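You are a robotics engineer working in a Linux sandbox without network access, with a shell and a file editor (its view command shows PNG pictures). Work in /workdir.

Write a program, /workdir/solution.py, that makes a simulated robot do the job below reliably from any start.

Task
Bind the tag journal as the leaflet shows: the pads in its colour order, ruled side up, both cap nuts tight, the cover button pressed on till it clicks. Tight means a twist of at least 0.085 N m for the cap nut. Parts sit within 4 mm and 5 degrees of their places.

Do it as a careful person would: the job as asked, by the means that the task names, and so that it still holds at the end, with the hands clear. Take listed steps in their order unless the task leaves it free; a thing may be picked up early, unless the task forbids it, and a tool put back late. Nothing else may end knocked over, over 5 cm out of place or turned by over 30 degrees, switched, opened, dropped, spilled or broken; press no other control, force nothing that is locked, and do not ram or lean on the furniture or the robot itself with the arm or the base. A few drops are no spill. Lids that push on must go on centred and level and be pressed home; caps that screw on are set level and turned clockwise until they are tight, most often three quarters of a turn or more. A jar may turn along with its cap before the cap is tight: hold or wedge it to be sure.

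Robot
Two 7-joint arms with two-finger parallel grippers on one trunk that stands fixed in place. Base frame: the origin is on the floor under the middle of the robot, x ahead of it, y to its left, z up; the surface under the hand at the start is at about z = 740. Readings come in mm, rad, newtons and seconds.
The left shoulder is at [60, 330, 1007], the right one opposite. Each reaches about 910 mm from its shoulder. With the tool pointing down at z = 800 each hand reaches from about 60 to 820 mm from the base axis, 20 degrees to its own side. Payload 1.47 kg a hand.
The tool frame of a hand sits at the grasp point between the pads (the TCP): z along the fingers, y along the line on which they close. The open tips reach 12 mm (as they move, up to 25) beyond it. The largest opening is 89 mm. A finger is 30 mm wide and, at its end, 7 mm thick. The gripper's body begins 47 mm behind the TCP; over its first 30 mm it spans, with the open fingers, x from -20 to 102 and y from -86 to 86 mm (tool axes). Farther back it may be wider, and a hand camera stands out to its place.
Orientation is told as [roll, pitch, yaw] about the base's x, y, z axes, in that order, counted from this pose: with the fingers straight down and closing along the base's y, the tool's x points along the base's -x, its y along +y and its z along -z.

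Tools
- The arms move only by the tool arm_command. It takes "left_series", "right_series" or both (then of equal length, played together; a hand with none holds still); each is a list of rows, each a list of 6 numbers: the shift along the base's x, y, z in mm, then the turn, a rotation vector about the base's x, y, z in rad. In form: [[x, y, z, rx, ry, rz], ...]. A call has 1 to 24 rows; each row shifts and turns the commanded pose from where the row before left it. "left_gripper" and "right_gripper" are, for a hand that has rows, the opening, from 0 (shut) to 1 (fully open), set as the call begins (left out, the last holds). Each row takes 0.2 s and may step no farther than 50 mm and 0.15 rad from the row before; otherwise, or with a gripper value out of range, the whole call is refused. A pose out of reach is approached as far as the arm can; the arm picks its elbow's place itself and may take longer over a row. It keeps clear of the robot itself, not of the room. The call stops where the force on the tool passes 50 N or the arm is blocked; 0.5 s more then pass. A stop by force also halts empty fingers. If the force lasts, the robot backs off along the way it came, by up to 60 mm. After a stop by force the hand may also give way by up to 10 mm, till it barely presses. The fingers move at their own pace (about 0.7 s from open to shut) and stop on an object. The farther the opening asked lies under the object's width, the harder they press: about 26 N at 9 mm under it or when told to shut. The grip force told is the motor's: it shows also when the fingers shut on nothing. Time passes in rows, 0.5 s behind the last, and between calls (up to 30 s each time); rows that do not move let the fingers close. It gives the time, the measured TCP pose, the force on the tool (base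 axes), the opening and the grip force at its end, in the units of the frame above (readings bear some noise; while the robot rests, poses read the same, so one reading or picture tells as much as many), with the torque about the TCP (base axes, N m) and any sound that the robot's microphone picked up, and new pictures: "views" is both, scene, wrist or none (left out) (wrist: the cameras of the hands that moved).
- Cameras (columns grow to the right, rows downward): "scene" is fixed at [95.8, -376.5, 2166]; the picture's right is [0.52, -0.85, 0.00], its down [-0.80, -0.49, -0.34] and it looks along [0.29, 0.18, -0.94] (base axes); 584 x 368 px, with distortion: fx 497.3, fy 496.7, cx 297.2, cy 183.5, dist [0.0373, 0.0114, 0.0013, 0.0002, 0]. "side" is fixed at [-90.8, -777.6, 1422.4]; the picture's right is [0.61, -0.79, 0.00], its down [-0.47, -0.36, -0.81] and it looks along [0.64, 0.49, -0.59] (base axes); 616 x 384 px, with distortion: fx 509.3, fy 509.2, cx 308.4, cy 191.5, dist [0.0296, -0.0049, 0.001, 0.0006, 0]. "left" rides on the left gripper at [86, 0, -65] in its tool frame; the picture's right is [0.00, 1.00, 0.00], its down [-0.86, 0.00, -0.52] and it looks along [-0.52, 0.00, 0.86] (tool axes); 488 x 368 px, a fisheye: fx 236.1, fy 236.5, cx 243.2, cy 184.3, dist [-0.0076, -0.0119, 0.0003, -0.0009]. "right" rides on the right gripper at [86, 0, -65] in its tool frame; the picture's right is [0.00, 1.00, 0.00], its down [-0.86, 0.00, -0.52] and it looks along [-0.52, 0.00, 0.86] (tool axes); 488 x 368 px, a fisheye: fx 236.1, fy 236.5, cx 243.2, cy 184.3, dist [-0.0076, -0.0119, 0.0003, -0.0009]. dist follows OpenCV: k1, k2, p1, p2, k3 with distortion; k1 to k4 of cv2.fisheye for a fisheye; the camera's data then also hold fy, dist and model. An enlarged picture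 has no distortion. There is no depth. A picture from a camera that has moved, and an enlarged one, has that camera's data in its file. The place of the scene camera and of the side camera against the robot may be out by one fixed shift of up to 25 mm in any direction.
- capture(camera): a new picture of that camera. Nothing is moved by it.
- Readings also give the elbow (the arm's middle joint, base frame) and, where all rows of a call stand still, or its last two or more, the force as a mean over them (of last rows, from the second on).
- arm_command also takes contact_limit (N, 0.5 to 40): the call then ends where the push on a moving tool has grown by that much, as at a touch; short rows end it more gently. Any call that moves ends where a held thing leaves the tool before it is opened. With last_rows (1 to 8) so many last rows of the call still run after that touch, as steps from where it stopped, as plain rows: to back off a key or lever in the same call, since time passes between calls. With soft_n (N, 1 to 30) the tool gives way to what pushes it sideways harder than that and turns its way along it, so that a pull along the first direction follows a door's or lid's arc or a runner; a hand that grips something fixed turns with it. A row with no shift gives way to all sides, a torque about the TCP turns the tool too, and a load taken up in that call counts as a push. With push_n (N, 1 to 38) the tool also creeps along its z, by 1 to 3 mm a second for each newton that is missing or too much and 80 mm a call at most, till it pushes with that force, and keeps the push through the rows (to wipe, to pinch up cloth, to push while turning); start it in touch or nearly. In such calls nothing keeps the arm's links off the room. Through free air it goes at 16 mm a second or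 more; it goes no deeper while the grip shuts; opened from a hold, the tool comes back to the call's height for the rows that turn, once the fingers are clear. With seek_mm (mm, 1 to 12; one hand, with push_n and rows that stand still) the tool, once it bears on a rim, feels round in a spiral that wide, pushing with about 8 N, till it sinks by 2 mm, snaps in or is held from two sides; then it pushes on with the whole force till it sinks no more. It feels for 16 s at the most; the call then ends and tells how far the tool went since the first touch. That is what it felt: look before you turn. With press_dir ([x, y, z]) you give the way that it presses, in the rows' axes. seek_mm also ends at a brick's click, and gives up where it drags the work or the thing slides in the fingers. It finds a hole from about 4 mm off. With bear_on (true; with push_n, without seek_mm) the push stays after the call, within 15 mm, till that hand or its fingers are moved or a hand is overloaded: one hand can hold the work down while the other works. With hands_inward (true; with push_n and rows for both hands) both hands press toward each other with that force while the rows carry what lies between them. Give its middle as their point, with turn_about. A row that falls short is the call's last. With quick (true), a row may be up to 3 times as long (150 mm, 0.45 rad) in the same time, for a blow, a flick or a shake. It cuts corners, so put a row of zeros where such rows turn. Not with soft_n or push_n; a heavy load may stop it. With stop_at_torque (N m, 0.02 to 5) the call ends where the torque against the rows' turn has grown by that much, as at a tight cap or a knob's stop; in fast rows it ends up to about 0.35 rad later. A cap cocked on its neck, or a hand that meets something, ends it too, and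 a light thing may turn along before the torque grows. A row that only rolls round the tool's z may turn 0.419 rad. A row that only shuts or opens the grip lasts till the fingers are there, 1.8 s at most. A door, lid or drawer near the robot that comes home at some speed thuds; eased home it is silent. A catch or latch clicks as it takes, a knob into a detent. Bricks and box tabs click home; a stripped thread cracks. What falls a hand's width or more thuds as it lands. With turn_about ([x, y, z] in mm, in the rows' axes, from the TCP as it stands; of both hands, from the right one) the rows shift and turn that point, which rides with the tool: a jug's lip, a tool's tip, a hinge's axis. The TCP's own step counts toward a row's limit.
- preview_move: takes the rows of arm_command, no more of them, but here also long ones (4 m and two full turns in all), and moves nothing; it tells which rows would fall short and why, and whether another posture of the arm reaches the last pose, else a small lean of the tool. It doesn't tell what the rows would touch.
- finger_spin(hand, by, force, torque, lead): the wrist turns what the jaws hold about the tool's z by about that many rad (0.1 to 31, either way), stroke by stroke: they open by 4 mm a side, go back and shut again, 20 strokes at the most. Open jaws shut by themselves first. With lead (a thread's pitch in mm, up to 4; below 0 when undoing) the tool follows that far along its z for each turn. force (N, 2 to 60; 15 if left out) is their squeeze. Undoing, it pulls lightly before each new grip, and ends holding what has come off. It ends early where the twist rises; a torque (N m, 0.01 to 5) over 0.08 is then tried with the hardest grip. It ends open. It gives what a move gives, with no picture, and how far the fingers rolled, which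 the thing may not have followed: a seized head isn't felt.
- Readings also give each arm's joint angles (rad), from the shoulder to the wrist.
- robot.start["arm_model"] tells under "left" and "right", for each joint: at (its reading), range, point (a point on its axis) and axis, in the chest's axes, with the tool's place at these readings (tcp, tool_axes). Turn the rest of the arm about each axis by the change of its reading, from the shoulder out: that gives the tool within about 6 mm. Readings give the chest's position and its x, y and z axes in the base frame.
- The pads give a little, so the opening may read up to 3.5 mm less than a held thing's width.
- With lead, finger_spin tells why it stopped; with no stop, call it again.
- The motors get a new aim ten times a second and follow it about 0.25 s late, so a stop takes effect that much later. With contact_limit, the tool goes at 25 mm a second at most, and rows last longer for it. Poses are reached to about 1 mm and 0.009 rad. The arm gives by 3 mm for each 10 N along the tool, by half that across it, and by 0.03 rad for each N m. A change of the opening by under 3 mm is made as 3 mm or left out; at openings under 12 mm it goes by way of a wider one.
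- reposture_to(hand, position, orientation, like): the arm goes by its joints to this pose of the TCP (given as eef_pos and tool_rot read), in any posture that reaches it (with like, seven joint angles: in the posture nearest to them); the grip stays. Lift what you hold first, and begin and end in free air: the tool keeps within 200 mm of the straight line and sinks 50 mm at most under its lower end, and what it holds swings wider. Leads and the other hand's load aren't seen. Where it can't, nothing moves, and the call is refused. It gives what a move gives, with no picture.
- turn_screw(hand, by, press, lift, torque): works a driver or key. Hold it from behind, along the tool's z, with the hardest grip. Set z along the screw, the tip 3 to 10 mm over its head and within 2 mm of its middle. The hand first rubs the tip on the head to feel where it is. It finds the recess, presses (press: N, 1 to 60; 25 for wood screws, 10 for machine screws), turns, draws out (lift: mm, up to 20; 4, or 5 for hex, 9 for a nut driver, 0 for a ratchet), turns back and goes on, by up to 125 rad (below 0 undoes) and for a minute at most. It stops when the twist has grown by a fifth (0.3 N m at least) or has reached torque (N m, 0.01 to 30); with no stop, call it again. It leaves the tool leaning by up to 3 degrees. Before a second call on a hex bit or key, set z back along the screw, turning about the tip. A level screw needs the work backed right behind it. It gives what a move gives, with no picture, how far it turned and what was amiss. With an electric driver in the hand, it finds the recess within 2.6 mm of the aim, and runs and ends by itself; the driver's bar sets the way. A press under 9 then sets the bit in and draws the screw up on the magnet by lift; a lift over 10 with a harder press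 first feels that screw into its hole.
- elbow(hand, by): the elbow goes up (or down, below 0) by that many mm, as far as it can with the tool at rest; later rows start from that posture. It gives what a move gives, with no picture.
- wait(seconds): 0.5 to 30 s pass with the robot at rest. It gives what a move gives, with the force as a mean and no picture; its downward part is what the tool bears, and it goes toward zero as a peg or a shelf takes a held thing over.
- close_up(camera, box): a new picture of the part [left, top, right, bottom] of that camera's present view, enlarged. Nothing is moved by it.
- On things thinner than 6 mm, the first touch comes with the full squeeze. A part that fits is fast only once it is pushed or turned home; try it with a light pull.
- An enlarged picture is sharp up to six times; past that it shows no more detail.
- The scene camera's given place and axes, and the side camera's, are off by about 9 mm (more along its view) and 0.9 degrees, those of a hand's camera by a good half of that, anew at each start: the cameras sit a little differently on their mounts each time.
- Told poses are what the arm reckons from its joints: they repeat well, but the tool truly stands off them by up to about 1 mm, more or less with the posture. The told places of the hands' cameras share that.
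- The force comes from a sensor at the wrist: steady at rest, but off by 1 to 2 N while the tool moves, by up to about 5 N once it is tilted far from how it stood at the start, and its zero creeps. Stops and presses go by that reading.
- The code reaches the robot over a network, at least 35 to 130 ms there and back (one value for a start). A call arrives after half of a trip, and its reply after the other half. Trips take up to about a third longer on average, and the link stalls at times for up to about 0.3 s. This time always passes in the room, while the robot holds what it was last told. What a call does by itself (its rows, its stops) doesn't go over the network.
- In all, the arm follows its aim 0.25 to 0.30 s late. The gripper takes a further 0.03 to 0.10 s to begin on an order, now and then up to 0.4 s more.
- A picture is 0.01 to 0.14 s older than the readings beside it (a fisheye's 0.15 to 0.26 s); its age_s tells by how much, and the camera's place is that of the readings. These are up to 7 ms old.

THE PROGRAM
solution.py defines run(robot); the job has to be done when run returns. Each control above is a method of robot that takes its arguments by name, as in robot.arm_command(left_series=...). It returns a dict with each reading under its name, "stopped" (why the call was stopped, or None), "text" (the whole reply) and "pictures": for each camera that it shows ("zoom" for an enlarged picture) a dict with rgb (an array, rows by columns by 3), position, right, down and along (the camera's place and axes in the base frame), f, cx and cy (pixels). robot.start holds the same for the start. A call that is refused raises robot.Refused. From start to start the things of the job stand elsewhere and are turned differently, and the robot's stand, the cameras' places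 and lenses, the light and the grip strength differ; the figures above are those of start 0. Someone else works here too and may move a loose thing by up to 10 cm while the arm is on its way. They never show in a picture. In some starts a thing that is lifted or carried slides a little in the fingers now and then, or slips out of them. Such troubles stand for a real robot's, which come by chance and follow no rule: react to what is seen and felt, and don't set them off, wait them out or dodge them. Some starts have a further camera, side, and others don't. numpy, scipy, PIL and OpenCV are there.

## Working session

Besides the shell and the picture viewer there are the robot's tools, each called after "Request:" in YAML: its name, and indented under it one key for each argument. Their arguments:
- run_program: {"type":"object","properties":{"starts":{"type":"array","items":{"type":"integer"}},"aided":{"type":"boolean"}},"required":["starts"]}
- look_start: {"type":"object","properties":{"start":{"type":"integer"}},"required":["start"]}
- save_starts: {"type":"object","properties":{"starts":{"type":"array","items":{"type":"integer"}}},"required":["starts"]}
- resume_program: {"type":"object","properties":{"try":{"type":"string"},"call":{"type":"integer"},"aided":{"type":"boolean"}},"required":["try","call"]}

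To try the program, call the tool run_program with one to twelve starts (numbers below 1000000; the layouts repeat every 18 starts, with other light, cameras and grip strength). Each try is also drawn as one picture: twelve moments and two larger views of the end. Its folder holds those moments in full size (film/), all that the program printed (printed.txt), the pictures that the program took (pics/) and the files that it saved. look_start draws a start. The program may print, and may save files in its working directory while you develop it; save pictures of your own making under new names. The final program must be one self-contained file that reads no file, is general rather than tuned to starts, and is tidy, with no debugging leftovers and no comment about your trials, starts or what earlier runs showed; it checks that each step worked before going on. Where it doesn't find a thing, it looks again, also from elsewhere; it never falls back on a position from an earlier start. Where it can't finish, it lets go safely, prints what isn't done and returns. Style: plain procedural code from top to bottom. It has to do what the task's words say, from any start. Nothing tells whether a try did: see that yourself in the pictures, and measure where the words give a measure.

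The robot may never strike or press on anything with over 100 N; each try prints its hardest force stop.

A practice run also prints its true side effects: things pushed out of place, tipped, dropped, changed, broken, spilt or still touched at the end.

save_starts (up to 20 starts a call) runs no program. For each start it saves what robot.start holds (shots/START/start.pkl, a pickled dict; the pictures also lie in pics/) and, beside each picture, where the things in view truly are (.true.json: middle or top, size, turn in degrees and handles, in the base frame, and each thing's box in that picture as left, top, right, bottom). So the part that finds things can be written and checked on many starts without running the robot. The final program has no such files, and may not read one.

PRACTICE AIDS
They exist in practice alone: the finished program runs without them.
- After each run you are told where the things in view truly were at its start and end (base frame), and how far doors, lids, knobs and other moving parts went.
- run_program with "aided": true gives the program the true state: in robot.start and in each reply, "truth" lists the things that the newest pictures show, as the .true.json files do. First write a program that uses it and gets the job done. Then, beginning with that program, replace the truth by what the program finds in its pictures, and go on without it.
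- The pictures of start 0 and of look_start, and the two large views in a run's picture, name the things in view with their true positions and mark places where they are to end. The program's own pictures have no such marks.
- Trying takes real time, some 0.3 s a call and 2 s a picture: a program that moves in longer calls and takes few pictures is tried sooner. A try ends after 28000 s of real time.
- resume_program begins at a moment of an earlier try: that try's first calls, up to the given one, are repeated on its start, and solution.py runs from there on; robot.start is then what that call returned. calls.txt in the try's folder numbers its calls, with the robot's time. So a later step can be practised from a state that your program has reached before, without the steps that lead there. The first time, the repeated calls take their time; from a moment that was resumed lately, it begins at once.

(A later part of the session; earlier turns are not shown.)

Request:
run_program:
  starts: [14,15,16,17,25,30,33,50,68,77,94,103]
  aided: true

```text
start 14: the program ran to its end; ended at 123 s after 60 calls; force stops 0; side effects: none; picture: runs/013_start14/film.png
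truly, at the start (base frame, mm): paper pad middle [618.0, 144.0, 757.0], turned -91.0 degrees; paper pad middle [647.0, -423.0, 757.0], turned -80.0 degrees; paper pad middle [621.0, -32.0, 757.0], turned -89.0 degrees; paper pad middle [619.0, 232.0, 757.0], turned -91.0 degrees; paper pad middle [676.0, -596.0, 757.0], turned -80.0 degrees; paper pad middle [634.0, -335.0, 757.0], turned -79.0 degrees; paper pad middle [618.0, 56.0, 757.0], turned -91.0 degrees; cover board middle [661.0, -509.0, 758.0], turned -80.0 degrees; binding strip middle [862.0, 112.0, 756.0], turned -90.0 degrees; cap nut middle [706.0, -123.0, 747.0], turned 155.0 degrees; cap nut middle [534.0, -225.0, 747.0], turned 41.0 degrees; cover button middle [764.0, -297.0, 746.0], turned 168.0 degrees; paper rest middle [617.0, 100.0, 747.0], turned -90.0 degrees; back board middle [665.0, -200.0, 783.0], turned -90.0 degrees
truly, at the end (base frame, mm): paper pad middle [618.0, 144.0, 757.0], turned -91.0 degrees; paper pad middle [647.0, -423.0, 757.0], turned -80.0 degrees; paper pad middle [621.0, -32.0, 757.0], turned -89.0 degrees; paper pad middle [619.0, 232.0, 757.0], turned -91.0 degrees; paper pad middle [676.0, -596.0, 757.0], turned -80.0 degrees; paper pad middle [634.0, -335.0, 757.0], turned -79.0 degrees; paper pad middle [618.0, 56.0, 757.0], turned -91.0 degrees; cover board middle [661.0, -509.0, 758.0], turned -80.0 degrees; binding strip middle [862.0, 112.0, 756.0], turned -90.0 degrees; cap nut middle [706.0, -123.0, 747.0], turned 155.0 degrees; cap nut middle [534.0, -225.0, 747.0], turned 41.0 degrees; cover button middle [764.0, -297.0, 746.0], turned 168.0 degrees; paper rest middle [651.0, -467.0, 747.0], turned -80.0 degrees

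start 15: the program ran to its end; ended at 116 s after 60 calls; force stops 0; side effects: none; picture: runs/013_start15/film.png
truly, at the start (base frame, mm): paper pad middle [488.0, 114.0, 757.0], turned -110.0 degrees; paper pad middle [497.0, -419.0, 757.0], turned -110.0 degrees; paper pad middle [434.0, -54.0, 757.0], turned -108.0 degrees; paper pad middle [517.0, 197.0, 757.0], turned -110.0 degrees; paper pad middle [438.0, -585.0, 757.0], turned -110.0 degrees; paper pad middle [528.0, -337.0, 757.0], turned -108.0 degrees; paper pad middle [460.0, 31.0, 757.0], turned -110.0 degrees; cover board middle [467.0, -502.0, 758.0], turned -110.0 degrees; binding strip middle [663.0, 128.0, 756.0], turned -98.0 degrees; cap nut middle [728.0, 202.0, 747.0], turned 46.0 degrees; cap nut middle [712.0, -471.0, 753.0], turned -63.0 degrees; cover button middle [706.0, -279.0, 746.0], turned 63.0 degrees; back board middle [565.0, -200.0, 783.0], turned -90.0 degrees; paper rest middle [473.0, 73.0, 747.0], turned -109.0 degrees; fittings board middle [658.0, 93.0, 747.0], turned -98.0 degrees; leaflet middle [858.0, -86.0, 873.0], turned -85.0 degrees
truly, at the end (base frame, mm): paper pad middle [488.0, 114.0, 757.0], turned -110.0 degrees; paper pad middle [497.0, -419.0, 757.0], turned -110.0 degrees; paper pad middle [434.0, -54.0, 757.0], turned -108.0 degrees; paper pad middle [517.0, 197.0, 757.0], turned -110.0 degrees; paper pad middle [438.0, -585.0, 757.0], turned -110.0 degrees; paper pad middle [528.0, -337.0, 757.0], turned -108.0 degrees; paper pad middle [460.0, 31.0, 757.0], turned -110.0 degrees; cover board middle [467.0, -502.0, 758.0], turned -110.0 degrees; binding strip middle [663.0, 128.0, 756.0], turned -98.0 degrees; cap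 nut middle [728.0, 202.0, 747.0], turned 46.0 degrees; cap nut middle [712.0, -471.0, 753.0], turned -63.0 degrees; cover button middle [706.0, -279.0, 746.0], turned 63.0 degrees; paper rest middle [479.0, -460.0, 747.0], turned -110.0 degrees; fittings board middle [688.0, -500.0, 743.0], turned -99.0 degrees

start 16: the program ran to its end; ended at 123 s after 60 calls; force stops 0; side effects: none; picture: runs/013_start16/film.png
truly, at the start (base frame, mm): paper pad middle [427.0, 165.0, 757.0], turned -73.0 degrees; paper pad middle [515.0, -373.0, 757.0], turned -100.0 degrees; paper pad middle [486.0, -1.0, 757.0], turned -71.0 degrees; paper pad middle [400.0, 248.0, 757.0], turned -73.0 degrees; paper pad middle [485.0, -547.0, 757.0], turned -100.0 degrees; paper pad middle [532.0, -287.0, 757.0], turned -99.0 degrees; paper pad middle [455.0, 81.0, 757.0], turned -73.0 degrees; cover board middle [499.0, -460.0, 758.0], turned -100.0 degrees; binding strip middle [663.0, 189.0, 756.0], turned -93.0 degrees; cap nut middle [604.0, -52.0, 747.0], turned 0.0 degrees; cap nut middle [676.0, -307.0, 747.0], turned 123.0 degrees; cover button middle [829.0, -435.0, 746.0], turned 21.0 degrees; paper rest middle [440.0, 122.0, 747.0], turned -72.0 degrees; back board middle [565.0, -150.0, 783.0], turned -90.0 degrees; fittings board middle [661.0, 154.0, 747.0], turned -93.0 degrees
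truly, at the end (base frame, mm): paper pad middle [427.0, 165.0, 757.0], turned -73.0 degrees; paper pad middle [515.0, -373.0, 757.0], turned -100.0 degrees; paper pad middle [486.0, -1.0, 757.0], turned -71.0 degrees; paper pad middle [400.0, 248.0, 757.0], turned -73.0 degrees; paper pad middle [485.0, -547.0, 757.0], turned -100.0 degrees; paper pad middle [532.0, -287.0, 757.0], turned -99.0 degrees; paper pad middle [455.0, 81.0, 757.0], turned -73.0 degrees; cover board middle [499.0, -460.0, 758.0], turned -100.0 degrees; binding strip middle [663.0, 189.0, 756.0], turned -93.0 degrees; cap nut middle [604.0, -52.0, 747.0], turned 0.0 degrees; cap nut middle [676.0, -307.0, 747.0], turned 123.0 degrees; cover button middle [829.0, -435.0, 746.0], turned 21.0 degrees; paper rest middle [504.0, -416.0, 747.0], turned -100.0 degrees; fittings board middle [697.0, -450.0, 743.0], turned -90.0 degrees

start 17: the program ran to its end; ended at 118 s after 60 calls; force stops 0; side effects: none; picture: runs/013_start17/film.png
truly, at the start (base frame, mm): paper pad middle [487.0, 139.0, 757.0], turned -86.0 degrees; paper pad middle [418.0, -401.0, 757.0], turned -74.0 degrees; paper pad middle [506.0, -36.0, 757.0], turned -84.0 degrees; paper pad middle [479.0, 227.0, 757.0], turned -86.0 degrees; paper pad middle [467.0, -570.0, 757.0], turned -74.0 degrees; paper pad middle [395.0, -316.0, 757.0], turned -72.0 degrees; paper pad middle [495.0, 51.0, 757.0], turned -86.0 degrees; cover board middle [442.0, -485.0, 758.0], turned -74.0 degrees; binding strip middle [677.0, 67.0, 756.0], turned -97.0 degrees; cap nut middle [711.0, -139.0, 747.0], turned -99.0 degrees; cap nut middle [674.0, -267.0, 747.0], turned 55.0 degrees; cover button middle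 [583.0, -451.0, 746.0], turned 153.0 degrees; paper rest middle [489.0, 95.0, 747.0], turned -85.0 degrees; back board middle [565.0, -200.0, 783.0], turned -90.0 degrees; paper rest middle [427.0, -444.0, 747.0], turned -74.0 degrees; fittings board middle [673.0, 32.0, 747.0], turned -97.0 degrees
truly, at the end (base frame, mm): paper pad middle [487.0, 139.0, 757.0], turned -86.0 degrees; paper pad middle [418.0, -401.0, 757.0], turned -74.0 degrees; paper pad middle [506.0, -36.0, 757.0], turned -84.0 degrees; paper pad middle [479.0, 227.0, 757.0], turned -86.0 degrees; paper pad middle [467.0, -570.0, 757.0], turned -74.0 degrees; paper pad middle [395.0, -316.0, 757.0], turned -72.0 degrees; paper pad middle [495.0, 51.0, 757.0], turned -86.0 degrees; cover board middle [442.0, -485.0, 758.0], turned -74.0 degrees; binding strip middle [677.0, 67.0, 756.0], turned -97.0 degrees; cap nut middle [711.0, -139.0, 747.0], turned -99.0 degrees; cap nut middle [674.0, -267.0, 747.0], turned 55.0 degrees; cover button middle [583.0, -451.0, 746.0], turned 153.0 degrees; paper rest middle [427.0, -444.0, 747.0], turned -74.0 degrees; fittings board middle [697.0, -500.0, 743.0], turned -90.0 degrees

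start 25: the program ran to its end; ended at 119 s after 60 calls; force stops 0; side effects: none; picture: runs/013_start25/film.png
truly, at the start (base frame, mm): paper pad middle [493.0, 117.0, 757.0], turned -101.0 degrees; paper pad middle [492.0, -409.0, 757.0], turned -112.0 degrees; paper pad middle [467.0, -58.0, 757.0], turned -98.0 degrees; paper pad middle [507.0, 203.0, 757.0], turned -101.0 degrees; paper pad middle [425.0, -572.0, 757.0], turned -112.0 degrees; paper pad middle [528.0, -329.0, 757.0], turned -111.0 degrees; paper pad middle [478.0, 30.0, 757.0], turned -101.0 degrees; cover board middle [458.0, -491.0, 758.0], turned -112.0 degrees; binding strip middle [635.0, 40.0, 756.0], turned -61.0 degrees; cap nut middle [687.0, -197.0, 747.0], turned -116.0 degrees; cap nut middle [702.0, -99.0, 747.0], turned -156.0 degrees; cover button middle [668.0, -622.0, 750.0], turned -80.0 degrees; back board middle [565.0, -200.0, 783.0], turned -90.0 degrees; paper rest middle [484.0, 74.0, 747.0], turned -100.0 degrees; fittings board middle [652.0, 9.0, 747.0], turned -61.0 degrees; paper rest middle [472.0, -449.0, 747.0], turned -112.0 degrees
truly, at the end (base frame, mm): paper pad middle [493.0, 117.0, 757.0], turned -101.0 degrees; paper pad middle [492.0, -409.0, 757.0], turned -112.0 degrees; paper pad middle [467.0, -58.0, 757.0], turned -98.0 degrees; paper pad middle [507.0, 203.0, 757.0], turned -101.0 degrees; paper pad middle [425.0, -572.0, 757.0], turned -112.0 degrees; paper pad middle [528.0, -329.0, 757.0], turned -111.0 degrees; paper pad middle [478.0, 30.0, 757.0], turned -101.0 degrees; cover board middle [458.0, -491.0, 758.0], turned -112.0 degrees; binding strip middle [635.0, 40.0, 756.0], turned -61.0 degrees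; cap nut middle [687.0, -197.0, 747.0], turned -116.0 degrees; cap nut middle [702.0, -99.0, 747.0], turned -156.0 degrees; cover button middle [668.0, -622.0, 750.0], turned -80.0 degrees; paper rest middle [472.0, -449.0, 747.0], turned -112.0 degrees; fittings board middle [678.0, -541.0, 743.0], turned -79.0 degrees

start 30: the program ran to its end; ended at 120 s after 60 calls; force stops 0; side effects: none; picture: runs/013_start30/film.png
truly, at the start (base frame, mm): paper pad middle [496.0, 114.0, 757.0], turned -102.0 degrees; paper pad middle [478.0, -438.0, 757.0], turned -75.0 degrees; paper pad middle [467.0, -60.0, 757.0], turned -100.0 degrees; paper pad middle [512.0, 200.0, 757.0], turned -102.0 degrees; paper pad middle [525.0, -608.0, 757.0], turned -75.0 degrees; paper pad middle [457.0, -353.0, 757.0], turned -74.0 degrees; paper pad middle [479.0, 27.0, 757.0], turned -102.0 degrees; cover board middle [501.0, -523.0, 758.0], turned -75.0 degrees; binding strip middle [641.0, 20.0, 756.0], turned -81.0 degrees; cap nut middle [615.0, -42.0, 747.0], turned 95.0 degrees; cap nut middle [750.0, -361.0, 747.0], turned -62.0 degrees; cover button middle [686.0, -288.0, 746.0], turned -71.0 degrees; paper rest middle [486.0, 71.0, 747.0], turned -101.0 degrees; back board middle [565.0, -200.0, 783.0], turned -90.0 degrees; fittings board middle [647.0, -15.0, 747.0], turned -81.0 degrees; paper rest middle [487.0, -481.0, 747.0], turned -75.0 degrees
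truly, at the end (base frame, mm): paper pad middle [496.0, 114.0, 757.0], turned -102.0 degrees; paper pad middle [478.0, -438.0, 757.0], turned -75.0 degrees; paper pad middle [467.0, -60.0, 757.0], turned -100.0 degrees; paper pad middle [512.0, 200.0, 757.0], turned -102.0 degrees; paper pad middle [525.0, -608.0, 757.0], turned -75.0 degrees; paper pad middle [457.0, -353.0, 757.0], turned -74.0 degrees; paper pad middle [479.0, 27.0, 757.0], turned -102.0 degrees; cover board middle [501.0, -523.0, 758.0], turned -75.0 degrees; binding strip middle [641.0, 20.0, 756.0], turned -81.0 degrees; cap nut middle [615.0, -42.0, 747.0], turned 95.0 degrees; cap nut middle [750.0, -361.0, 747.0], turned -62.0 degrees; cover button middle [686.0, -288.0, 746.0], turned -71.0 degrees; paper rest middle [487.0, -481.0, 747.0], turned -75.0 degrees; fittings board middle [697.0, -500.0, 743.0], turned -90.0 degrees

start 33: the program ran to its end; ended at 115 s after 60 calls; force stops 0; side effects: none; picture: runs/013_start33/film.png
truly, at the start (base frame, mm): paper pad middle [488.0, 114.0, 757.0], turned -110.0 degrees; paper pad middle [497.0, -419.0, 757.0], turned -110.0 degrees; paper pad middle [434.0, -54.0, 757.0], turned -108.0 degrees; paper pad middle [517.0, 197.0, 757.0], turned -110.0 degrees; paper pad middle [438.0, -585.0, 757.0], turned -110.0 degrees; paper pad middle [528.0, -337.0, 757.0], turned -108.0 degrees; paper pad middle [460.0, 31.0, 757.0], turned -110.0 degrees; cover board middle [467.0, -502.0, 758.0], turned -110.0 degrees; binding strip middle [663.0, 128.0, 756.0], turned -98.0 degrees; cap nut middle [728.0, 202.0, 747.0], turned 46.0 degrees; cap nut middle [712.0, -470.0, 753.0], turned -63.0 degrees; cover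 button middle [707.0, -279.0, 746.0], turned 63.0 degrees; paper rest middle [473.0, 73.0, 747.0], turned -109.0 degrees; back board middle [565.0, -200.0, 783.0], turned -90.0 degrees; fittings board middle [658.0, 94.0, 747.0], turned -98.0 degrees
truly, at the end (base frame, mm): paper pad middle [488.0, 114.0, 757.0], turned -110.0 degrees; paper pad middle [497.0, -419.0, 757.0], turned -110.0 degrees; paper pad middle [434.0, -54.0, 757.0], turned -108.0 degrees; paper pad middle [517.0, 197.0, 757.0], turned -110.0 degrees; paper pad middle [438.0, -585.0, 757.0], turned -110.0 degrees; paper pad middle [528.0, -337.0, 757.0], turned -108.0 degrees; paper pad middle [460.0, 31.0, 757.0], turned -110.0 degrees; cover board middle [467.0, -502.0, 758.0], turned -110.0 degrees; binding strip middle [663.0, 128.0, 756.0], turned -98.0 degrees; cap nut middle [728.0, 202.0, 747.0], turned 46.0 degrees; cap nut middle [712.0, -470.0, 753.0], turned -63.0 degrees; cover button middle [707.0, -279.0, 746.0], turned 63.0 degrees; paper rest middle [479.0, -460.0, 747.0], turned -110.0 degrees; fittings board middle [688.0, -500.0, 743.0], turned -99.0 degrees

start 50: the program ran to its end; ended at 122 s after 60 calls; force stops 0; side effects: none; picture: runs/013_start50/film.png
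truly, at the start (base frame, mm): paper pad middle [618.0, 144.0, 757.0], turned -91.0 degrees; paper pad middle [647.0, -423.0, 757.0], turned -80.0 degrees; paper pad middle [621.0, -32.0, 757.0], turned -89.0 degrees; paper pad middle [619.0, 232.0, 757.0], turned -91.0 degrees; paper pad middle [676.0, -596.0, 757.0], turned -80.0 degrees; paper pad middle [634.0, -335.0, 757.0], turned -79.0 degrees; paper pad middle [618.0, 56.0, 757.0], turned -91.0 degrees; cover board middle [661.0, -509.0, 758.0], turned -80.0 degrees; binding strip middle [862.0, 112.0, 756.0], turned -90.0 degrees; cap nut middle [706.0, -123.0, 747.0], turned 155.0 degrees; cap nut middle [534.0, -225.0, 747.0], turned 41.0 degrees; cover button middle [764.0, -297.0, 746.0], turned 168.0 degrees; paper rest middle [617.0, 100.0, 747.0], turned -90.0 degrees; back board middle [665.0, -200.0, 783.0], turned -90.0 degrees
truly, at the end (base frame, mm): paper pad middle [618.0, 144.0, 757.0], turned -91.0 degrees; paper pad middle [647.0, -423.0, 757.0], turned -80.0 degrees; paper pad middle [621.0, -32.0, 757.0], turned -89.0 degrees; paper pad middle [619.0, 232.0, 757.0], turned -91.0 degrees; paper pad middle [676.0, -596.0, 757.0], turned -80.0 degrees; paper pad middle [634.0, -335.0, 757.0], turned -79.0 degrees; paper pad middle [618.0, 56.0, 757.0], turned -91.0 degrees; cover board middle [661.0, -509.0, 758.0], turned -80.0 degrees; binding strip middle [862.0, 112.0, 756.0], turned -90.0 degrees; cap nut middle [706.0, -123.0, 747.0], turned 155.0 degrees; cap nut middle [534.0, -225.0, 747.0], turned 41.0 degrees; cover button middle [764.0, -297.0, 746.0], turned 168.0 degrees; paper rest middle [651.0, -467.0, 747.0], turned -80.0 degrees

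start 68: the program ran to its end; ended at 119 s after 60 calls; force stops 0; side effects: none; picture: runs/013_start68/film.png
truly, at the start (base frame, mm): paper pad middle [618.0, 144.0, 757.0], turned -91.0 degrees; paper pad middle [647.0, -423.0, 757.0], turned -80.0 degrees; paper pad middle [621.0, -32.0, 757.0], turned -89.0 degrees; paper pad middle [619.0, 232.0, 757.0], turned -91.0 degrees; paper pad middle [676.0, -596.0, 757.0], turned -80.0 degrees; paper pad middle [634.0, -335.0, 757.0], turned -79.0 degrees; paper pad middle [618.0, 56.0, 757.0], turned -91.0 degrees; cover board middle [661.0, -509.0, 758.0], turned -80.0 degrees; binding strip middle [862.0, 112.0, 756.0], turned -90.0 degrees; cap nut middle [706.0, -123.0, 747.0], turned 155.0 degrees; cap nut middle [534.0, -225.0, 747.0], turned 41.0 degrees; cover button middle [764.0, -297.0, 746.0], turned 168.0 degrees; back board middle [665.0, -200.0, 783.0], turned -90.0 degrees; paper rest middle [617.0, 100.0, 747.0], turned -90.0 degrees; paper rest middle [651.0, -467.0, 747.0], turned -80.0 degrees
truly, at the end (base frame, mm): paper pad middle [618.0, 144.0, 757.0], turned -91.0 degrees; paper pad middle [647.0, -423.0, 757.0], turned -80.0 degrees; paper pad middle [621.0, -32.0, 757.0], turned -89.0 degrees; paper pad middle [619.0, 232.0, 757.0], turned -91.0 degrees; paper pad middle [676.0, -596.0, 757.0], turned -80.0 degrees; paper pad middle [634.0, -335.0, 757.0], turned -79.0 degrees; paper pad middle [618.0, 56.0, 757.0], turned -91.0 degrees; cover board middle [661.0, -509.0, 758.0], turned -80.0 degrees; binding strip middle [862.0, 112.0, 756.0], turned -90.0 degrees; cap nut middle [706.0, -123.0, 747.0], turned 155.0 degrees; cap nut middle [534.0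, -225.0, 747.0], turned 41.0 degrees; cover button middle [764.0, -297.0, 746.0], turned 168.0 degrees; paper rest middle [651.0, -467.0, 747.0], turned -80.0 degrees

start 77: the program ran to its end; ended at 118 s after 60 calls; force stops 0; side effects: none; picture: runs/013_start77/film.png
truly, at the start (base frame, mm): paper pad middle [470.0, 62.0, 757.0], turned -74.0 degrees; paper pad middle [612.0, -496.0, 757.0], turned -102.0 degrees; paper pad middle [525.0, -106.0, 757.0], turned -72.0 degrees; paper pad middle [445.0, 146.0, 757.0], turned -74.0 degrees; paper pad middle [574.0, -668.0, 757.0], turned -102.0 degrees; paper pad middle [633.0, -411.0, 757.0], turned -101.0 degrees; paper pad middle [496.0, -23.0, 757.0], turned -74.0 degrees; cover board middle [593.0, -582.0, 758.0], turned -102.0 degrees; binding strip middle [699.0, 100.0, 756.0], turned -68.0 degrees; cap nut middle [803.0, -51.0, 747.0], turned -53.0 degrees; cap nut middle [765.0, -445.0, 747.0], turned -149.0 degrees; cover button middle [760.0, -272.0, 746.0], turned 49.0 degrees; paper rest middle [481.0, 19.0, 747.0], turned -73.0 degrees; back board middle [615.0, -250.0, 783.0], turned -90.0 degrees; fittings board middle [712.0, 68.0, 747.0], turned -68.0 degrees
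truly, at the end (base frame, mm): paper pad middle [470.0, 62.0, 757.0], turned -74.0 degrees; paper pad middle [612.0, -496.0, 757.0], turned -102.0 degrees; paper pad middle [525.0, -106.0, 757.0], turned -72.0 degrees; paper pad middle [445.0, 146.0, 757.0], turned -74.0 degrees; paper pad middle [574.0, -668.0, 757.0], turned -102.0 degrees; paper pad middle [633.0, -411.0, 757.0], turned -101.0 degrees; paper pad middle [496.0, -23.0, 757.0], turned -74.0 degrees; cover board middle [593.0, -582.0, 758.0], turned -102.0 degrees; binding strip middle [699.0, 100.0, 756.0], turned -68.0 degrees; cap nut middle [803.0, -51.0, 747.0], turned -53.0 degrees; cap nut middle [765.0, -445.0, 747.0], turned -149.0 degrees; cover button middle [760.0, -272.0, 746.0], turned 49.0 degrees; paper rest middle [599.0, -538.0, 747.0], turned -102.0 degrees

start 94: the program ran to its end; ended at 122 s after 60 calls; force stops 0; side effects: none; picture: runs/013_start94/film.png
truly, at the start (base frame, mm): paper pad middle [434.0, 86.0, 757.0], turned -91.0 degrees; paper pad middle [531.0, -419.0, 757.0], turned -89.0 degrees; paper pad middle [438.0, -90.0, 757.0], turned -89.0 degrees; paper pad middle [434.0, 174.0, 757.0], turned -91.0 degrees; paper pad middle [533.0, -595.0, 757.0], turned -89.0 degrees; paper pad middle [532.0, -331.0, 757.0], turned -88.0 degrees; paper pad middle [434.0, -2.0, 757.0], turned -91.0 degrees; cover board middle [531.0, -507.0, 758.0], turned -89.0 degrees; binding strip middle [598.0, 190.0, 756.0], turned -75.0 degrees; cap nut middle [726.0, -51.0, 747.0], turned -33.0 degrees; cap nut middle [681.0, -376.0, 747.0], turned 147.0 degrees; cover button middle [768.0, -533.0, 746.0], turned -59.0 degrees; back board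 middle [565.0, -200.0, 783.0], turned -90.0 degrees; paper rest middle [432.0, 42.0, 747.0], turned -90.0 degrees; fittings board middle [608.0, 156.0, 747.0], turned -75.0 degrees; paper rest middle [528.0, -463.0, 747.0], turned -89.0 degrees
truly, at the end (base frame, mm): paper pad middle [434.0, 86.0, 757.0], turned -91.0 degrees; paper pad middle [531.0, -419.0, 757.0], turned -89.0 degrees; paper pad middle [438.0, -90.0, 757.0], turned -89.0 degrees; paper pad middle [434.0, 174.0, 757.0], turned -91.0 degrees; paper pad middle [533.0, -595.0, 757.0], turned -89.0 degrees; paper pad middle [532.0, -331.0, 757.0], turned -88.0 degrees; paper pad middle [434.0, -2.0, 757.0], turned -91.0 degrees; cover board middle [531.0, -507.0, 758.0], turned -89.0 degrees; binding strip middle [598.0, 190.0, 756.0], turned -75.0 degrees; cap nut middle [726.0, -51.0, 747.0], turned -33.0 degrees; cap nut middle [681.0, -376.0, 747.0], turned 147.0 degrees; cover button middle [768.0, -533.0, 746.0], turned -59.0 degrees; paper rest middle [528.0, -463.0, 747.0], turned -89.0 degrees; fittings board middle [697.0, -500.0, 743.0], turned -90.0 degrees

start 103: the program ran to its end; ended at 116 s after 60 calls; force stops 0; side effects: none; picture: runs/013_start103/film.png
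truly, at the start (base frame, mm): paper pad middle [565.0, 147.0, 757.0], turned -78.0 degrees; paper pad middle [613.0, -384.0, 757.0], turned -73.0 degrees; paper pad middle [609.0, -24.0, 757.0], turned -76.0 degrees; paper pad middle [545.0, 232.0, 757.0], turned -78.0 degrees; paper pad middle [665.0, -552.0, 757.0], turned -73.0 degrees; paper pad middle [589.0, -299.0, 757.0], turned -72.0 degrees; paper pad middle [585.0, 61.0, 757.0], turned -78.0 degrees; cover board middle [639.0, -468.0, 758.0], turned -73.0 degrees; binding strip middle [779.0, 231.0, 756.0], turned -97.0 degrees; cap nut middle [777.0, -63.0, 747.0], turned -32.0 degrees; cap nut middle [782.0, -329.0, 747.0], turned 155.0 degrees; cover button middle [823.0, -337.0, 746.0], turned 164.0 degrees; paper rest middle [574.0, 103.0, 747.0], turned -77.0 degrees; fittings board middle [775.0, 197.0, 747.0], turned -97.0 degrees; back board middle [665.0, -150.0, 783.0], turned -90.0 degrees
truly, at the end (base frame, mm): paper pad middle [565.0, 147.0, 757.0], turned -78.0 degrees; paper pad middle [613.0, -384.0, 757.0], turned -73.0 degrees; paper pad middle [609.0, -24.0, 757.0], turned -76.0 degrees; paper pad middle [545.0, 232.0, 757.0], turned -78.0 degrees; paper pad middle [665.0, -552.0, 757.0], turned -73.0 degrees; paper pad middle [589.0, -299.0, 757.0], turned -72.0 degrees; paper pad middle [585.0, 61.0, 757.0], turned -78.0 degrees; cover board middle [639.0, -468.0, 758.0], turned -73.0 degrees; binding strip middle [779.0, 231.0, 756.0], turned -97.0 degrees; cap nut middle [777.0, -63.0, 747.0], turned -32.0 degrees; cap nut middle [782.0, -329.0, 747.0], turned 155.0 degrees; cover button middle [823.0, -337.0, 746.0], turned 164.0 degrees; paper rest middle [623.0,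 -427.0, 747.0], turned -73.0 degrees
```

```bash
cd /workdir && cat dev/show.py && cat dev/e4.py && cat dev/e7.py && nproc && python -c "
import pickle,glob,numpy as np
T,D=pickle.load(open('runs/013_start33/data.pkl','rb'))
for t in T: print(t)
print([ (d['hand'],d['tag'],d['pic']['rgb'].shape) for d in D])
print({k:v for k,v in D[0]['pic'].items() if k!='rgb'})
print({k:v for k,v in D[10]['pic'].items() if k!='rgb'})
"
```

```text
import sys, pickle, numpy as np, cv2
from PIL import Image
def sheet(ims, cols, size, out, labels=None, norm=True):
    T=[]
    for k,i in enumerate(ims):
        i = np.asarray(i, np.float32)
        if i.ndim==2: i=np.dstack([i]*3)
        if norm: i = i * (125/max(np.median(i),1))
        h = int(size*i.shape[0]/i.shape[1]); i = cv2.resize(np.clip(i,0,255).astype(np.uint8),(size,h),interpolation=cv2.INTER_AREA)
        if labels: cv2.putText(i,str(labels[k]),(2,12),cv2.FONT_HERSHEY_SIMPLEX,0.4,(255,255,0),1)
        T.append(i)
    H=max(t.shape[0] for t in T); M=np.zeros((H*((len(T)+cols-1)//cols),size*cols,3),np.uint8)
    for k,t in enumerate(T): M[k//cols*H:k//cols*H+t.shape[0],k%cols*size:(k%cols+1)*size]=t
    Image.fromarray(M).save(out)
def u(a): return np.array([np.cos(a), np.sin(a), 0])
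def thread(H, posts, top, thick, lead):
    mid = posts.mean(0); d = posts[1] - posts[0]; head = np.arctan2(d[1], d[0]) - np.pi/2
    w = S[H + "_width"]
    z = mid[2] + 4 + tip(w) - 1
    go(H, np.r_[AIM[H][:2], 860, AIM[H][3:]], np.r_[(mid - lead * u(head))[:2], 860, head, 0, 0], np.r_[(mid - lead * u(head))[:2], z, head, 0, 0])
    t = told(H); P = t[:3] + lead * u(t[3]) + [0, 0, -tip(w) + thick]
    hs = holes(zoom_on(H, P, 34), P, 26)
    t = told(H); loc = (hs - t[:3]) @ frame(t[3:]); print("in hand", loc.round(2).tolist())
    for i in range(5):
        t = told(H); hs = t[:3] + loc @ frame(t[3:]).T
        e = mid - hs.mean(0); dd = hs[1] - hs[0]; a = wrap(np.arctan2(d[1], d[0]) - np.arctan2(dd[1], dd[0]))
        print("  e", e.round(2), round(a, 4))
        if np.hypot(*e[:2]) < 0.35 and abs(a) < 0.012: break
        g = t.copy(); g[3] += a; g[:2] = (mid - frame(g[3:]) @ loc.mean(0))[:2]
        go(H, g, quiet=True)
    g = AIM[H].copy(); g[2] -= hs[:, 2].mean() - top + 2
    r = go(H, g, step=5, contact_limit=5, still=0)
    t = told(H); print("holes z", (t[:3] + loc @ frame(t[3:]).T)[:, 2], "want", top)
    go(H, AIM[H] + [0, 0, 0.5, 0, 0, 0], quiet=True)
    go(H, AIM[H], grip=w + 10)
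    go(H, np.r_[AIM[H][:2], 860, AIM[H][3:]])
def run(robot):
    init(robot); T = robot.start["truth"]
    np.set_printoptions(suppress=True, linewidth=200)
    H = "right"
    note(robot.reposture_to(hand="left", position=[400, 550, 1000], orientation=[0, 0, np.pi], like=[-0.4, 0, 0, 2, 0, 1.2, 0])); sync("left")
    note(robot.reposture_to(hand="right", position=[520, -330, 1000], orientation=[0, 0, np.pi], like=[0, 0, 0, 2, 0, 1.2, 0])); sync(H)
    pads = [t for t in T if t["name"] in ("paper pad", "cover board")]
    def hp(t):
        a = np.radians(t["yaw"] + 90); return np.r_[t["centre"][:2], 760 if t["name"] == "paper pad" else 757] + 62 * u(a), a
    calibrate(H, hp(pads[5])[0])
    b = [t for t in T if t["name"] == "back board"][0]
    posts = []
    for s in (-1, 1):
        P = np.array([b["centre"][0] + 62, b["centre"][1] + 18 * s, 813.0])
        go(H, np.r_[AIM[H][:2], 900, AIM[H][3:]], view_pose(P, 110, 0, 0.2, 0.34))
        pic = zoom_on(H, P, 12)
        G = plan_grid(P, 8, 0.2); sc = ring_score(sample(pic, G), 13); P = G[np.unravel_index(sc.argmax(), sc.shape)]
        c, r, q = rim(pic, P, 2.6, 0.5); print("post", c, r, q); posts.append(c + [0, 0, 2])
    posts = np.array(posts); print("posts", posts.tolist(), np.linalg.norm(posts[0] - posts[1]))
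    top = 756
    for t in pads:
        P, a = hp(t); thick = 6 if t["name"] == "paper pad" else 3; W = 56 if thick == 6 else 58
        v = view_pose(P, 130, a, 0, 0.3)
        go(H, np.r_[AIM[H][:2], 860, AIM[H][3:]], np.r_[v[:2], 860, v[3:]], v, grip=W + 14)
        hs = holes(zoom_on(H, P, 34), P, 26); d = hs[1] - hs[0]; a = np.arctan2(d[1], d[0]) - np.pi/2
        print("pad", hs.mean(0), a)
        c = hs.mean(0) - 58 * u(a)
        go(H, np.r_[c[:2], 800, a, 0, 0], np.r_[c[:2], 754 + tip(W) - 0.5, a, 0, 0], step=15)
        go(H, AIM[H], grip=W - 9)
        top += thick
        thread(H, posts, top, thick, 58)
    t = [t for t in T if t["name"] == "binding strip"][0]; a = np.radians(t["yaw"] + 90); P = np.r_[t["centre"][:2], 759.0]
    v = view_pose(P, 130, a, 0, 0.3)
    go(H, np.r_[AIM[H][:2], 860, AIM[H][3:]], np.r_[v[:2], 860, v[3:]], v, grip=72)
    hs = holes(zoom_on(H, P, 34), P, 26); d = hs[1] - hs[0]; a = np.arctan2(d[1], d[0]) - np.pi/2
    print("strip", hs.mean(0), a)
    c = hs.mean(0) - 4 * u(a)
    go(H, np.r_[c[:2], 800, a, 0, 0], np.r_[c[:2], 754 + tip(58) + 1, a, 0, 0], step=15)
    go(H, AIM[H], grip=49)
    thread(H, posts, top + 5, 5, 4)
    for P in (posts.mean(0), posts.mean(0) - [100, 0, 15]):
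        go(H, view_pose(P, 140, 0, 0, 0.3)); zoom_on(H, P, 34)
    for P in (posts.mean(0), posts.mean(0) - [100, 0, 15]):
        go(H, view_pose(P, 160, 0, 0, -0.3)); zoom_on(H, P, 34)
    robot.capture(camera="side")
def say(r): print("   >>", [l for l in r["text"].split("\n") if not l.startswith(("left_", "right_e", "right_tool", "right_j", "chest", "right joints"))])
def circle(pic, P, r, half, res=0.2, slack=0.6):
    G = plan_grid(P, half, res); sc = ring_score(sample(pic, G), r / res); P = G[np.unravel_index(sc.argmax(), sc.shape)]
    c, r, q = rim(pic, P, r, slack); print("circle", c, r, q, sc.max()); return c
def run(robot):
    init(robot)
    np.set_printoptions(suppress=True, linewidth=200)
    H = "right"; CAL[H] = np.array([1.141, 8.3409, 3.6389, -0.0021, -0.0108, 0.003])
    def up(z=870): go(H, np.r_[AIM[H][:2], z, AIM[H][3:]], quiet=True)
    posts = []
    for y in (-218, -182):
        P = np.array([626.3, y, 813.0]); up(); go(H, view_pose(P, 110, 0, 0.2, 0.34), still=0)
        for i in range(3):
            c = circle(zoom_on(H, P, 12), P, 2.6, 8); note(robot.wait(seconds=0.5))
        posts.append(c)
    P = np.array([525, -200, 804.0]); go(H, view_pose(P, 110, 0, 0.0, 0.54), still=3); stud = circle(zoom_on(H, P, 16), P, 2.3, 12)
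    for post, N, off in zip(posts, ([701, -306, 749.0], [717, -122, 749.0]), (0, 1.0)):
        N = np.array(N); up(); v = view_pose(N, 120, 0, 0.2, 0.34); go(H, np.r_[v[:2], 870, v[3:]], v, grip=34, still=3)
        c = circle(zoom_on(H, N, 16), N, 6.9, 12)
        go(H, np.r_[c[:2], 800, 0, 0, 0], np.r_[c[:2], 743.5 + 25.2, 0, 0, 0], step=15)
        go(H, AIM[H], grip=5); zoom_on(H, told(H)[:3] - [0, 0, 20], 20)
        up(); go(H, np.r_[post[0] + off, post[1], 870, 0, 0, 0], np.r_[post[0] + off, post[1], 815 + 3 + 3.5 + 25.2, 0, 0, 0], still=3)
        zoom_on(H, told(H)[:3] - [0, 0, 20], 20)
        r = go(H, AIM[H] - [0, 0, 12, 0, 0, 0], step=2, contact_limit=3, still=0); say(r)
        print("nut bottom", told(H)[2] - 28.7)
        zoom_on(H, told(H)[:3] - [0, 0, 20], 20)
        for i in range(4):
            r = note(robot.finger_spin(hand=H, by=12, force=15, torque=0.12, lead=0.8)); say(r); print(told(H)); sync(H)
            zoom_on(H, told(H)[:3] - [0, 0, 20], 20)
            if r["stopped"]: break
        up()
        go(H, np.r_[AIM[H][:3], 0, 0, 0])
    N = np.array([729, -261, 747.0]); up(); v = view_pose(N, 120, -0.8, 0.2, 0.34); go(H, np.r_[v[:2], 870, v[3:]], v, grip=42, still=3)
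    c = circle(zoom_on(H, N, 20), N, 11, 16, 0.3)
    go(H, np.r_[c[:2], 800, -1.3, 0, 0], np.r_[c[:2], 742.5 + 25.2, -1.3, 0, 0], step=15)
    go(H, AIM[H], grip=12); zoom_on(H, told(H)[:3] - [0, 0, 20], 20)
    up(); go(H, np.r_[stud[:2], 870, 0, 0, 0], np.r_[stud[:2], 806 + 3 + 2.5 + 25.2, 0, 0, 0], still=3)
    zoom_on(H, told(H)[:3] - [0, 0, 20], 20)
    r = go(H, AIM[H] - [0, 0, 12, 0, 0, 0], step=2, contact_limit=3, still=0); say(r); print("button bottom", told(H)[2] - 27.7)
    for n in (6, 12, 18, 25):
        r = note(robot.arm_command(right_series=[[0.0] * 6] * 6, push_n=n)); say(r); print("button bottom", told(H)[2] - 27.7); sync(H)
    zoom_on(H, told(H)[:3] - [0, 0, 20], 20)
    go(H, AIM[H], grip=40); up()
    P = np.array([570, -200, 807.0]); go(H, view_pose(P, 170, 0, 0, 0), still=3); zoom_on(H, P, 80)
    robot.close_up(camera="side", box=[200, 100, 400, 230])
2
{'name': 'paper pad', 'centre': [488.0, 114.0, 757.0], 'size': [56.0, 147.0, 6.0], 'yaw': -110.0, 'tilt': 0, 'foot_top_z': [754.0, 760.0]}
{'name': 'paper pad', 'centre': [497.0, -419.0, 757.0], 'size': [56.0, 147.0, 6.0], 'yaw': -110.0, 'tilt': 0, 'foot_top_z': [754.0, 760.0]}
{'name': 'paper pad', 'centre': [434.0, -54.0, 757.0], 'size': [56.0, 147.0, 6.0], 'yaw': -108.0, 'tilt': 0, 'foot_top_z': [754.0, 760.0]}
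{'name': 'paper pad', 'centre': [517.0, 197.0, 757.0], 'size': [56.0, 147.0, 6.0], 'yaw': -110.0, 'tilt': 0, 'foot_top_z': [754.0, 760.0]}
{'name': 'paper pad', 'centre': [438.0, -585.0, 757.0], 'size': [56.0, 147.0, 6.0], 'yaw': -110.0, 'tilt': 0, 'foot_top_z': [754.0, 760.0]}
{'name': 'paper pad', 'centre': [528.0, -337.0, 757.0], 'size': [56.0, 147.0, 6.0], 'yaw': -108.0, 'tilt': 0, 'foot_top_z': [754.0, 760.0]}
{'name': 'paper pad', 'centre': [460.0, 31.0, 757.0], 'size': [56.0, 147.0, 6.0], 'yaw': -110.0, 'tilt': 0, 'foot_top_z': [754.0, 760.0]}
{'name': 'cover board', 'centre': [467.0, -502.0, 758.0], 'size': [58.0, 150.0, 8.0], 'yaw': -110.0, 'tilt': 0, 'foot_top_z': [754.0, 762.0]}
{'name': 'binding strip', 'centre': [663.0, 128.0, 756.0], 'size': [58.0, 24.0, 5.0], 'yaw': -98.0, 'tilt': 0, 'foot_top_z': [754.0, 759.0]}
{'name': 'cap nut', 'centre': [728.0, 202.0, 747.0], 'size': [14.0, 14.0, 14.0], 'yaw': 46.0, 'tilt': 0, 'foot_top_z': [740.0, 754.0]}
{'name': 'cap nut', 'centre': [712.0, -470.0, 753.0], 'size': [14.0, 14.0, 14.0], 'yaw': -63.0, 'tilt': 0, 'foot_top_z': [746.0, 760.0]}
{'name': 'cover button', 'centre': [707.0, -279.0, 746.0], 'size': [22.0, 22.0, 12.0], 'yaw': 63.0, 'tilt': 0, 'foot_top_z': [740.0, 752.0]}
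{'name': 'paper rest', 'centre': [473.0, 73.0, 747.0], 'size': [340.0, 102.0, 14.0], 'yaw': -109.0, 'tilt': 0, 'foot_top_z': [740.0, 754.0]}
{'name': 'back board', 'centre': [565.0, -200.0, 783.0], 'size': [58.0, 150.0, 63.0], 'yaw': -90.0, 'tilt': 0, 'foot_top_z': [752.0, 815.0]}
{'name': 'fittings board', 'centre': [658.0, 94.0, 747.0], 'size': [150.0, 44.0, 14.0], 'yaw': -98.0, 'tilt': 0, 'foot_top_z': [740.0, 754.0]}
{'name': 'paper rest', 'centre': [479.0, -460.0, 747.0], 'size': [340.0, 102.0, 14.0], 'yaw': -110.0, 'tilt': 0, 'foot_top_z': [740.0, 754.0]}
{'name': 'fittings board', 'centre': [688.0, -500.0, 743.0], 'size': [150.0, 44.0, 6.0], 'yaw': -99.0, 'tilt': 0, 'foot_top_z': [740.0, 746.0]}
{'name': 'leaflet', 'centre': [858.0, -85.0, 873.0], 'size': [420.0, 193.0, 265.0], 'yaw': -85.0, 'tilt': 0, 'foot_top_z': [740.0, 1005.0]}
[('left', 'survey', (368, 488, 3)), ('left', 'survey', (368, 488, 3)), ('right', 'survey', (368, 488, 3)), ('right', 'survey', (368, 488, 3)), ('right', 'survey', (368, 488, 3)), ('right', 'survey', (368, 488, 3)), ('right', 'leaflet', (368, 488, 3)), ('left', 'cal', (488, 488, 3)), ('left', 'cal', (488, 488, 3)), ('left', 'cal', (488, 488, 3)), ('left', 'cal', (488, 488, 3)), ('left', 'paper pad', (488, 488, 3)), ('left', 'binding strip', (488, 488, 3)), ('left', 'cap nut', (488, 488, 3)), ('left', 'cap nut2', (488, 488, 3)), ('right', 'cal', (488, 488, 3)), ('right', 'cal', (488, 488, 3)), ('right', 'cal', (488, 488, 3)), ('right', 'cal', (488, 488, 3)), ('right', 'paper pad', (488, 488, 3)), ('right', 'cover board', (488, 488, 3)), ('right', 'cap nut', (488, 488, 3)), ('right', 'cap nut2', (488, 488, 3)), ('right', 'cover button', (488, 488, 3)), ('right', 'cover button2', (488, 488, 3)), ('right', 'back board', (488, 488, 3))]
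{'position': array([ 520.2,  150.4, 1100.4]), 'right': array([ 0.0015, -1.    ,  0.0053]), 'down': array([-9.225e-01,  7.000e-04,  3.859e-01]), 'along': array([-0.3859, -0.0055, -0.9225]), 'f': 236.1, 'cx': 242.7, 'cy': 183.8, 'fy': 236.5, 'dist': array([-0.0076, -0.0119,  0.0003, -0.0009]), 'model': 'fisheye', 'age_s': 0.212}
{'position': array([ 517.7,  196.5, 1039.8]), 'right': array([-3.438e-01, -9.391e-01,  5.000e-04]), 'down': array([-0.9113,  0.3337,  0.2415]), 'along': array([-0.227 ,  0.0826, -0.9704]), 'f': 666.7, 'cx': 243.9, 'cy': 431.8, 'age_s': 0.197}
```

```bash
cd /workdir && cat > dev/data.py <<'E'
import pickle,glob,re,numpy as np
FILES=sorted(glob.glob('/workdir/runs/01[123]_start*/data.pkl'),key=lambda f:int(re.search(r'start(\d+)',f).group(1)))
def sets(only=None):
    for f in FILES:
        n=int(re.search(r'start(\d+)',f).group(1))
        if only is None or n in only:
            T,D=pickle.load(open(f,'rb')); yield n,T,D
E
cd dev && python -c "
from data import *
from show import sheet
ims=[];lab=[]
for n,T,D in sets():
    for d in D:
        if d['tag']=='leaflet': ims.append(d['pic']['rgb']); lab.append(str(n))
    print(n,[ (t['centre'],t.get('size'),t['yaw']) for t in T if t['name']=='leaflet'][:1], [t['centre'] for t in T if t['name']=='back board'][:1])
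import cv2
ims=[cv2.resize(i,(340,256),interpolation=cv2.INTER_AREA) for i in ims]
while len(ims)%5: ims.append(ims[0]*0)
M=np.vstack([np.hstack(ims[i:i+5]) for i in range(0,len(ims),5)])
cv2.imwrite('../tmp/m.png',M[...,::-1])
"
```

```text
0 [([907.0, -148.0, 873.0], [420.0, 193.0, 265.0], -90.0)] [[565.0, -150.0, 783.0]]
1 [([873.0, -107.0, 873.0], [420.0, 193.0, 265.0], -96.0)] [[565.0, -100.0, 783.0]]
2 [([888.0, -218.0, 873.0], [420.0, 193.0, 265.0], -88.0)] [[615.0, -300.0, 783.0]]
3 [([882.0, -236.0, 873.0], [420.0, 193.0, 265.0], -92.0)] [[565.0, -200.0, 783.0]]
4 [([890.0, -195.0, 873.0], [420.0, 193.0, 265.0], -90.0)] [[565.0, -200.0, 783.0]]
5 [([941.0, -312.0, 873.0], [420.0, 193.0, 265.0], -92.0)] [[615.0, -250.0, 783.0]]
6 [([939.0, -137.0, 873.0], [420.0, 193.0, 265.0], -87.0)] [[615.0, -200.0, 783.0]]
7 [([869.0, -276.0, 873.0], [420.0, 193.0, 265.0], -101.0)] [[565.0, -200.0, 783.0]]
8 [([905.0, -185.0, 873.0], [420.0, 193.0, 265.0], -93.0)] [[565.0, -100.0, 783.0]]
9 [([896.0, -287.0, 873.0], [420.0, 193.0, 265.0], -92.0)] [[565.0, -200.0, 783.0]]
10 [([872.0, -192.0, 873.0], [420.0, 193.0, 265.0], -85.0)] [[565.0, -150.0, 783.0]]
11 [([880.0, -228.0, 873.0], [420.0, 193.0, 265.0], -90.0)] [[565.0, -200.0, 783.0]]
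12 [([903.0, -177.0, 873.0], [420.0, 193.0, 265.0], -88.0)] [[565.0, -200.0, 783.0]]
13 [([1007.0, -226.0, 873.0], [420.0, 193.0, 265.0], -90.0)] [[665.0, -150.0, 783.0]]
14 [([1010.0, -283.0, 873.0], [420.0, 193.0, 265.0], -91.0)] [[665.0, -200.0, 783.0]]
15 [([858.0, -86.0, 873.0], [420.0, 193.0, 265.0], -85.0)] [[565.0, -200.0, 783.0]]
16 [([905.0, -22.0, 873.0], [420.0, 193.0, 265.0], -88.0)] [[565.0, -150.0, 783.0]]
17 [([856.0, -209.0, 873.0], [420.0, 193.0, 265.0], -86.0)] [[565.0, -200.0, 783.0]]
25 [([869.0, -276.0, 873.0], [420.0, 193.0, 265.0], -101.0)] [[565.0, -200.0, 783.0]]
30 [([903.0, -177.0, 873.0], [420.0, 193.0, 265.0], -88.0)] [[565.0, -200.0, 783.0]]
33 [([858.0, -85.0, 873.0], [420.0, 193.0, 265.0], -85.0)] [[565.0, -200.0, 783.0]]
50 [([1010.0, -283.0, 873.0], [420.0, 193.0, 265.0], -91.0)] [[665.0, -200.0, 783.0]]
68 [([1010.0, -283.0, 873.0], [420.0, 193.0, 265.0], -91.0)] [[665.0, -200.0, 783.0]]
77 [([941.0, -312.0, 873.0], [420.0, 193.0, 265.0], -92.0)] [[615.0, -250.0, 783.0]]
94 [([890.0, -195.0, 873.0], [420.0, 193.0, 265.0], -90.0)] [[565.0, -200.0, 783.0]]
103 [([1007.0, -226.0, 873.0], [420.0, 193.0, 265.0], -90.0)] [[665.0, -150.0, 783.0]]
```

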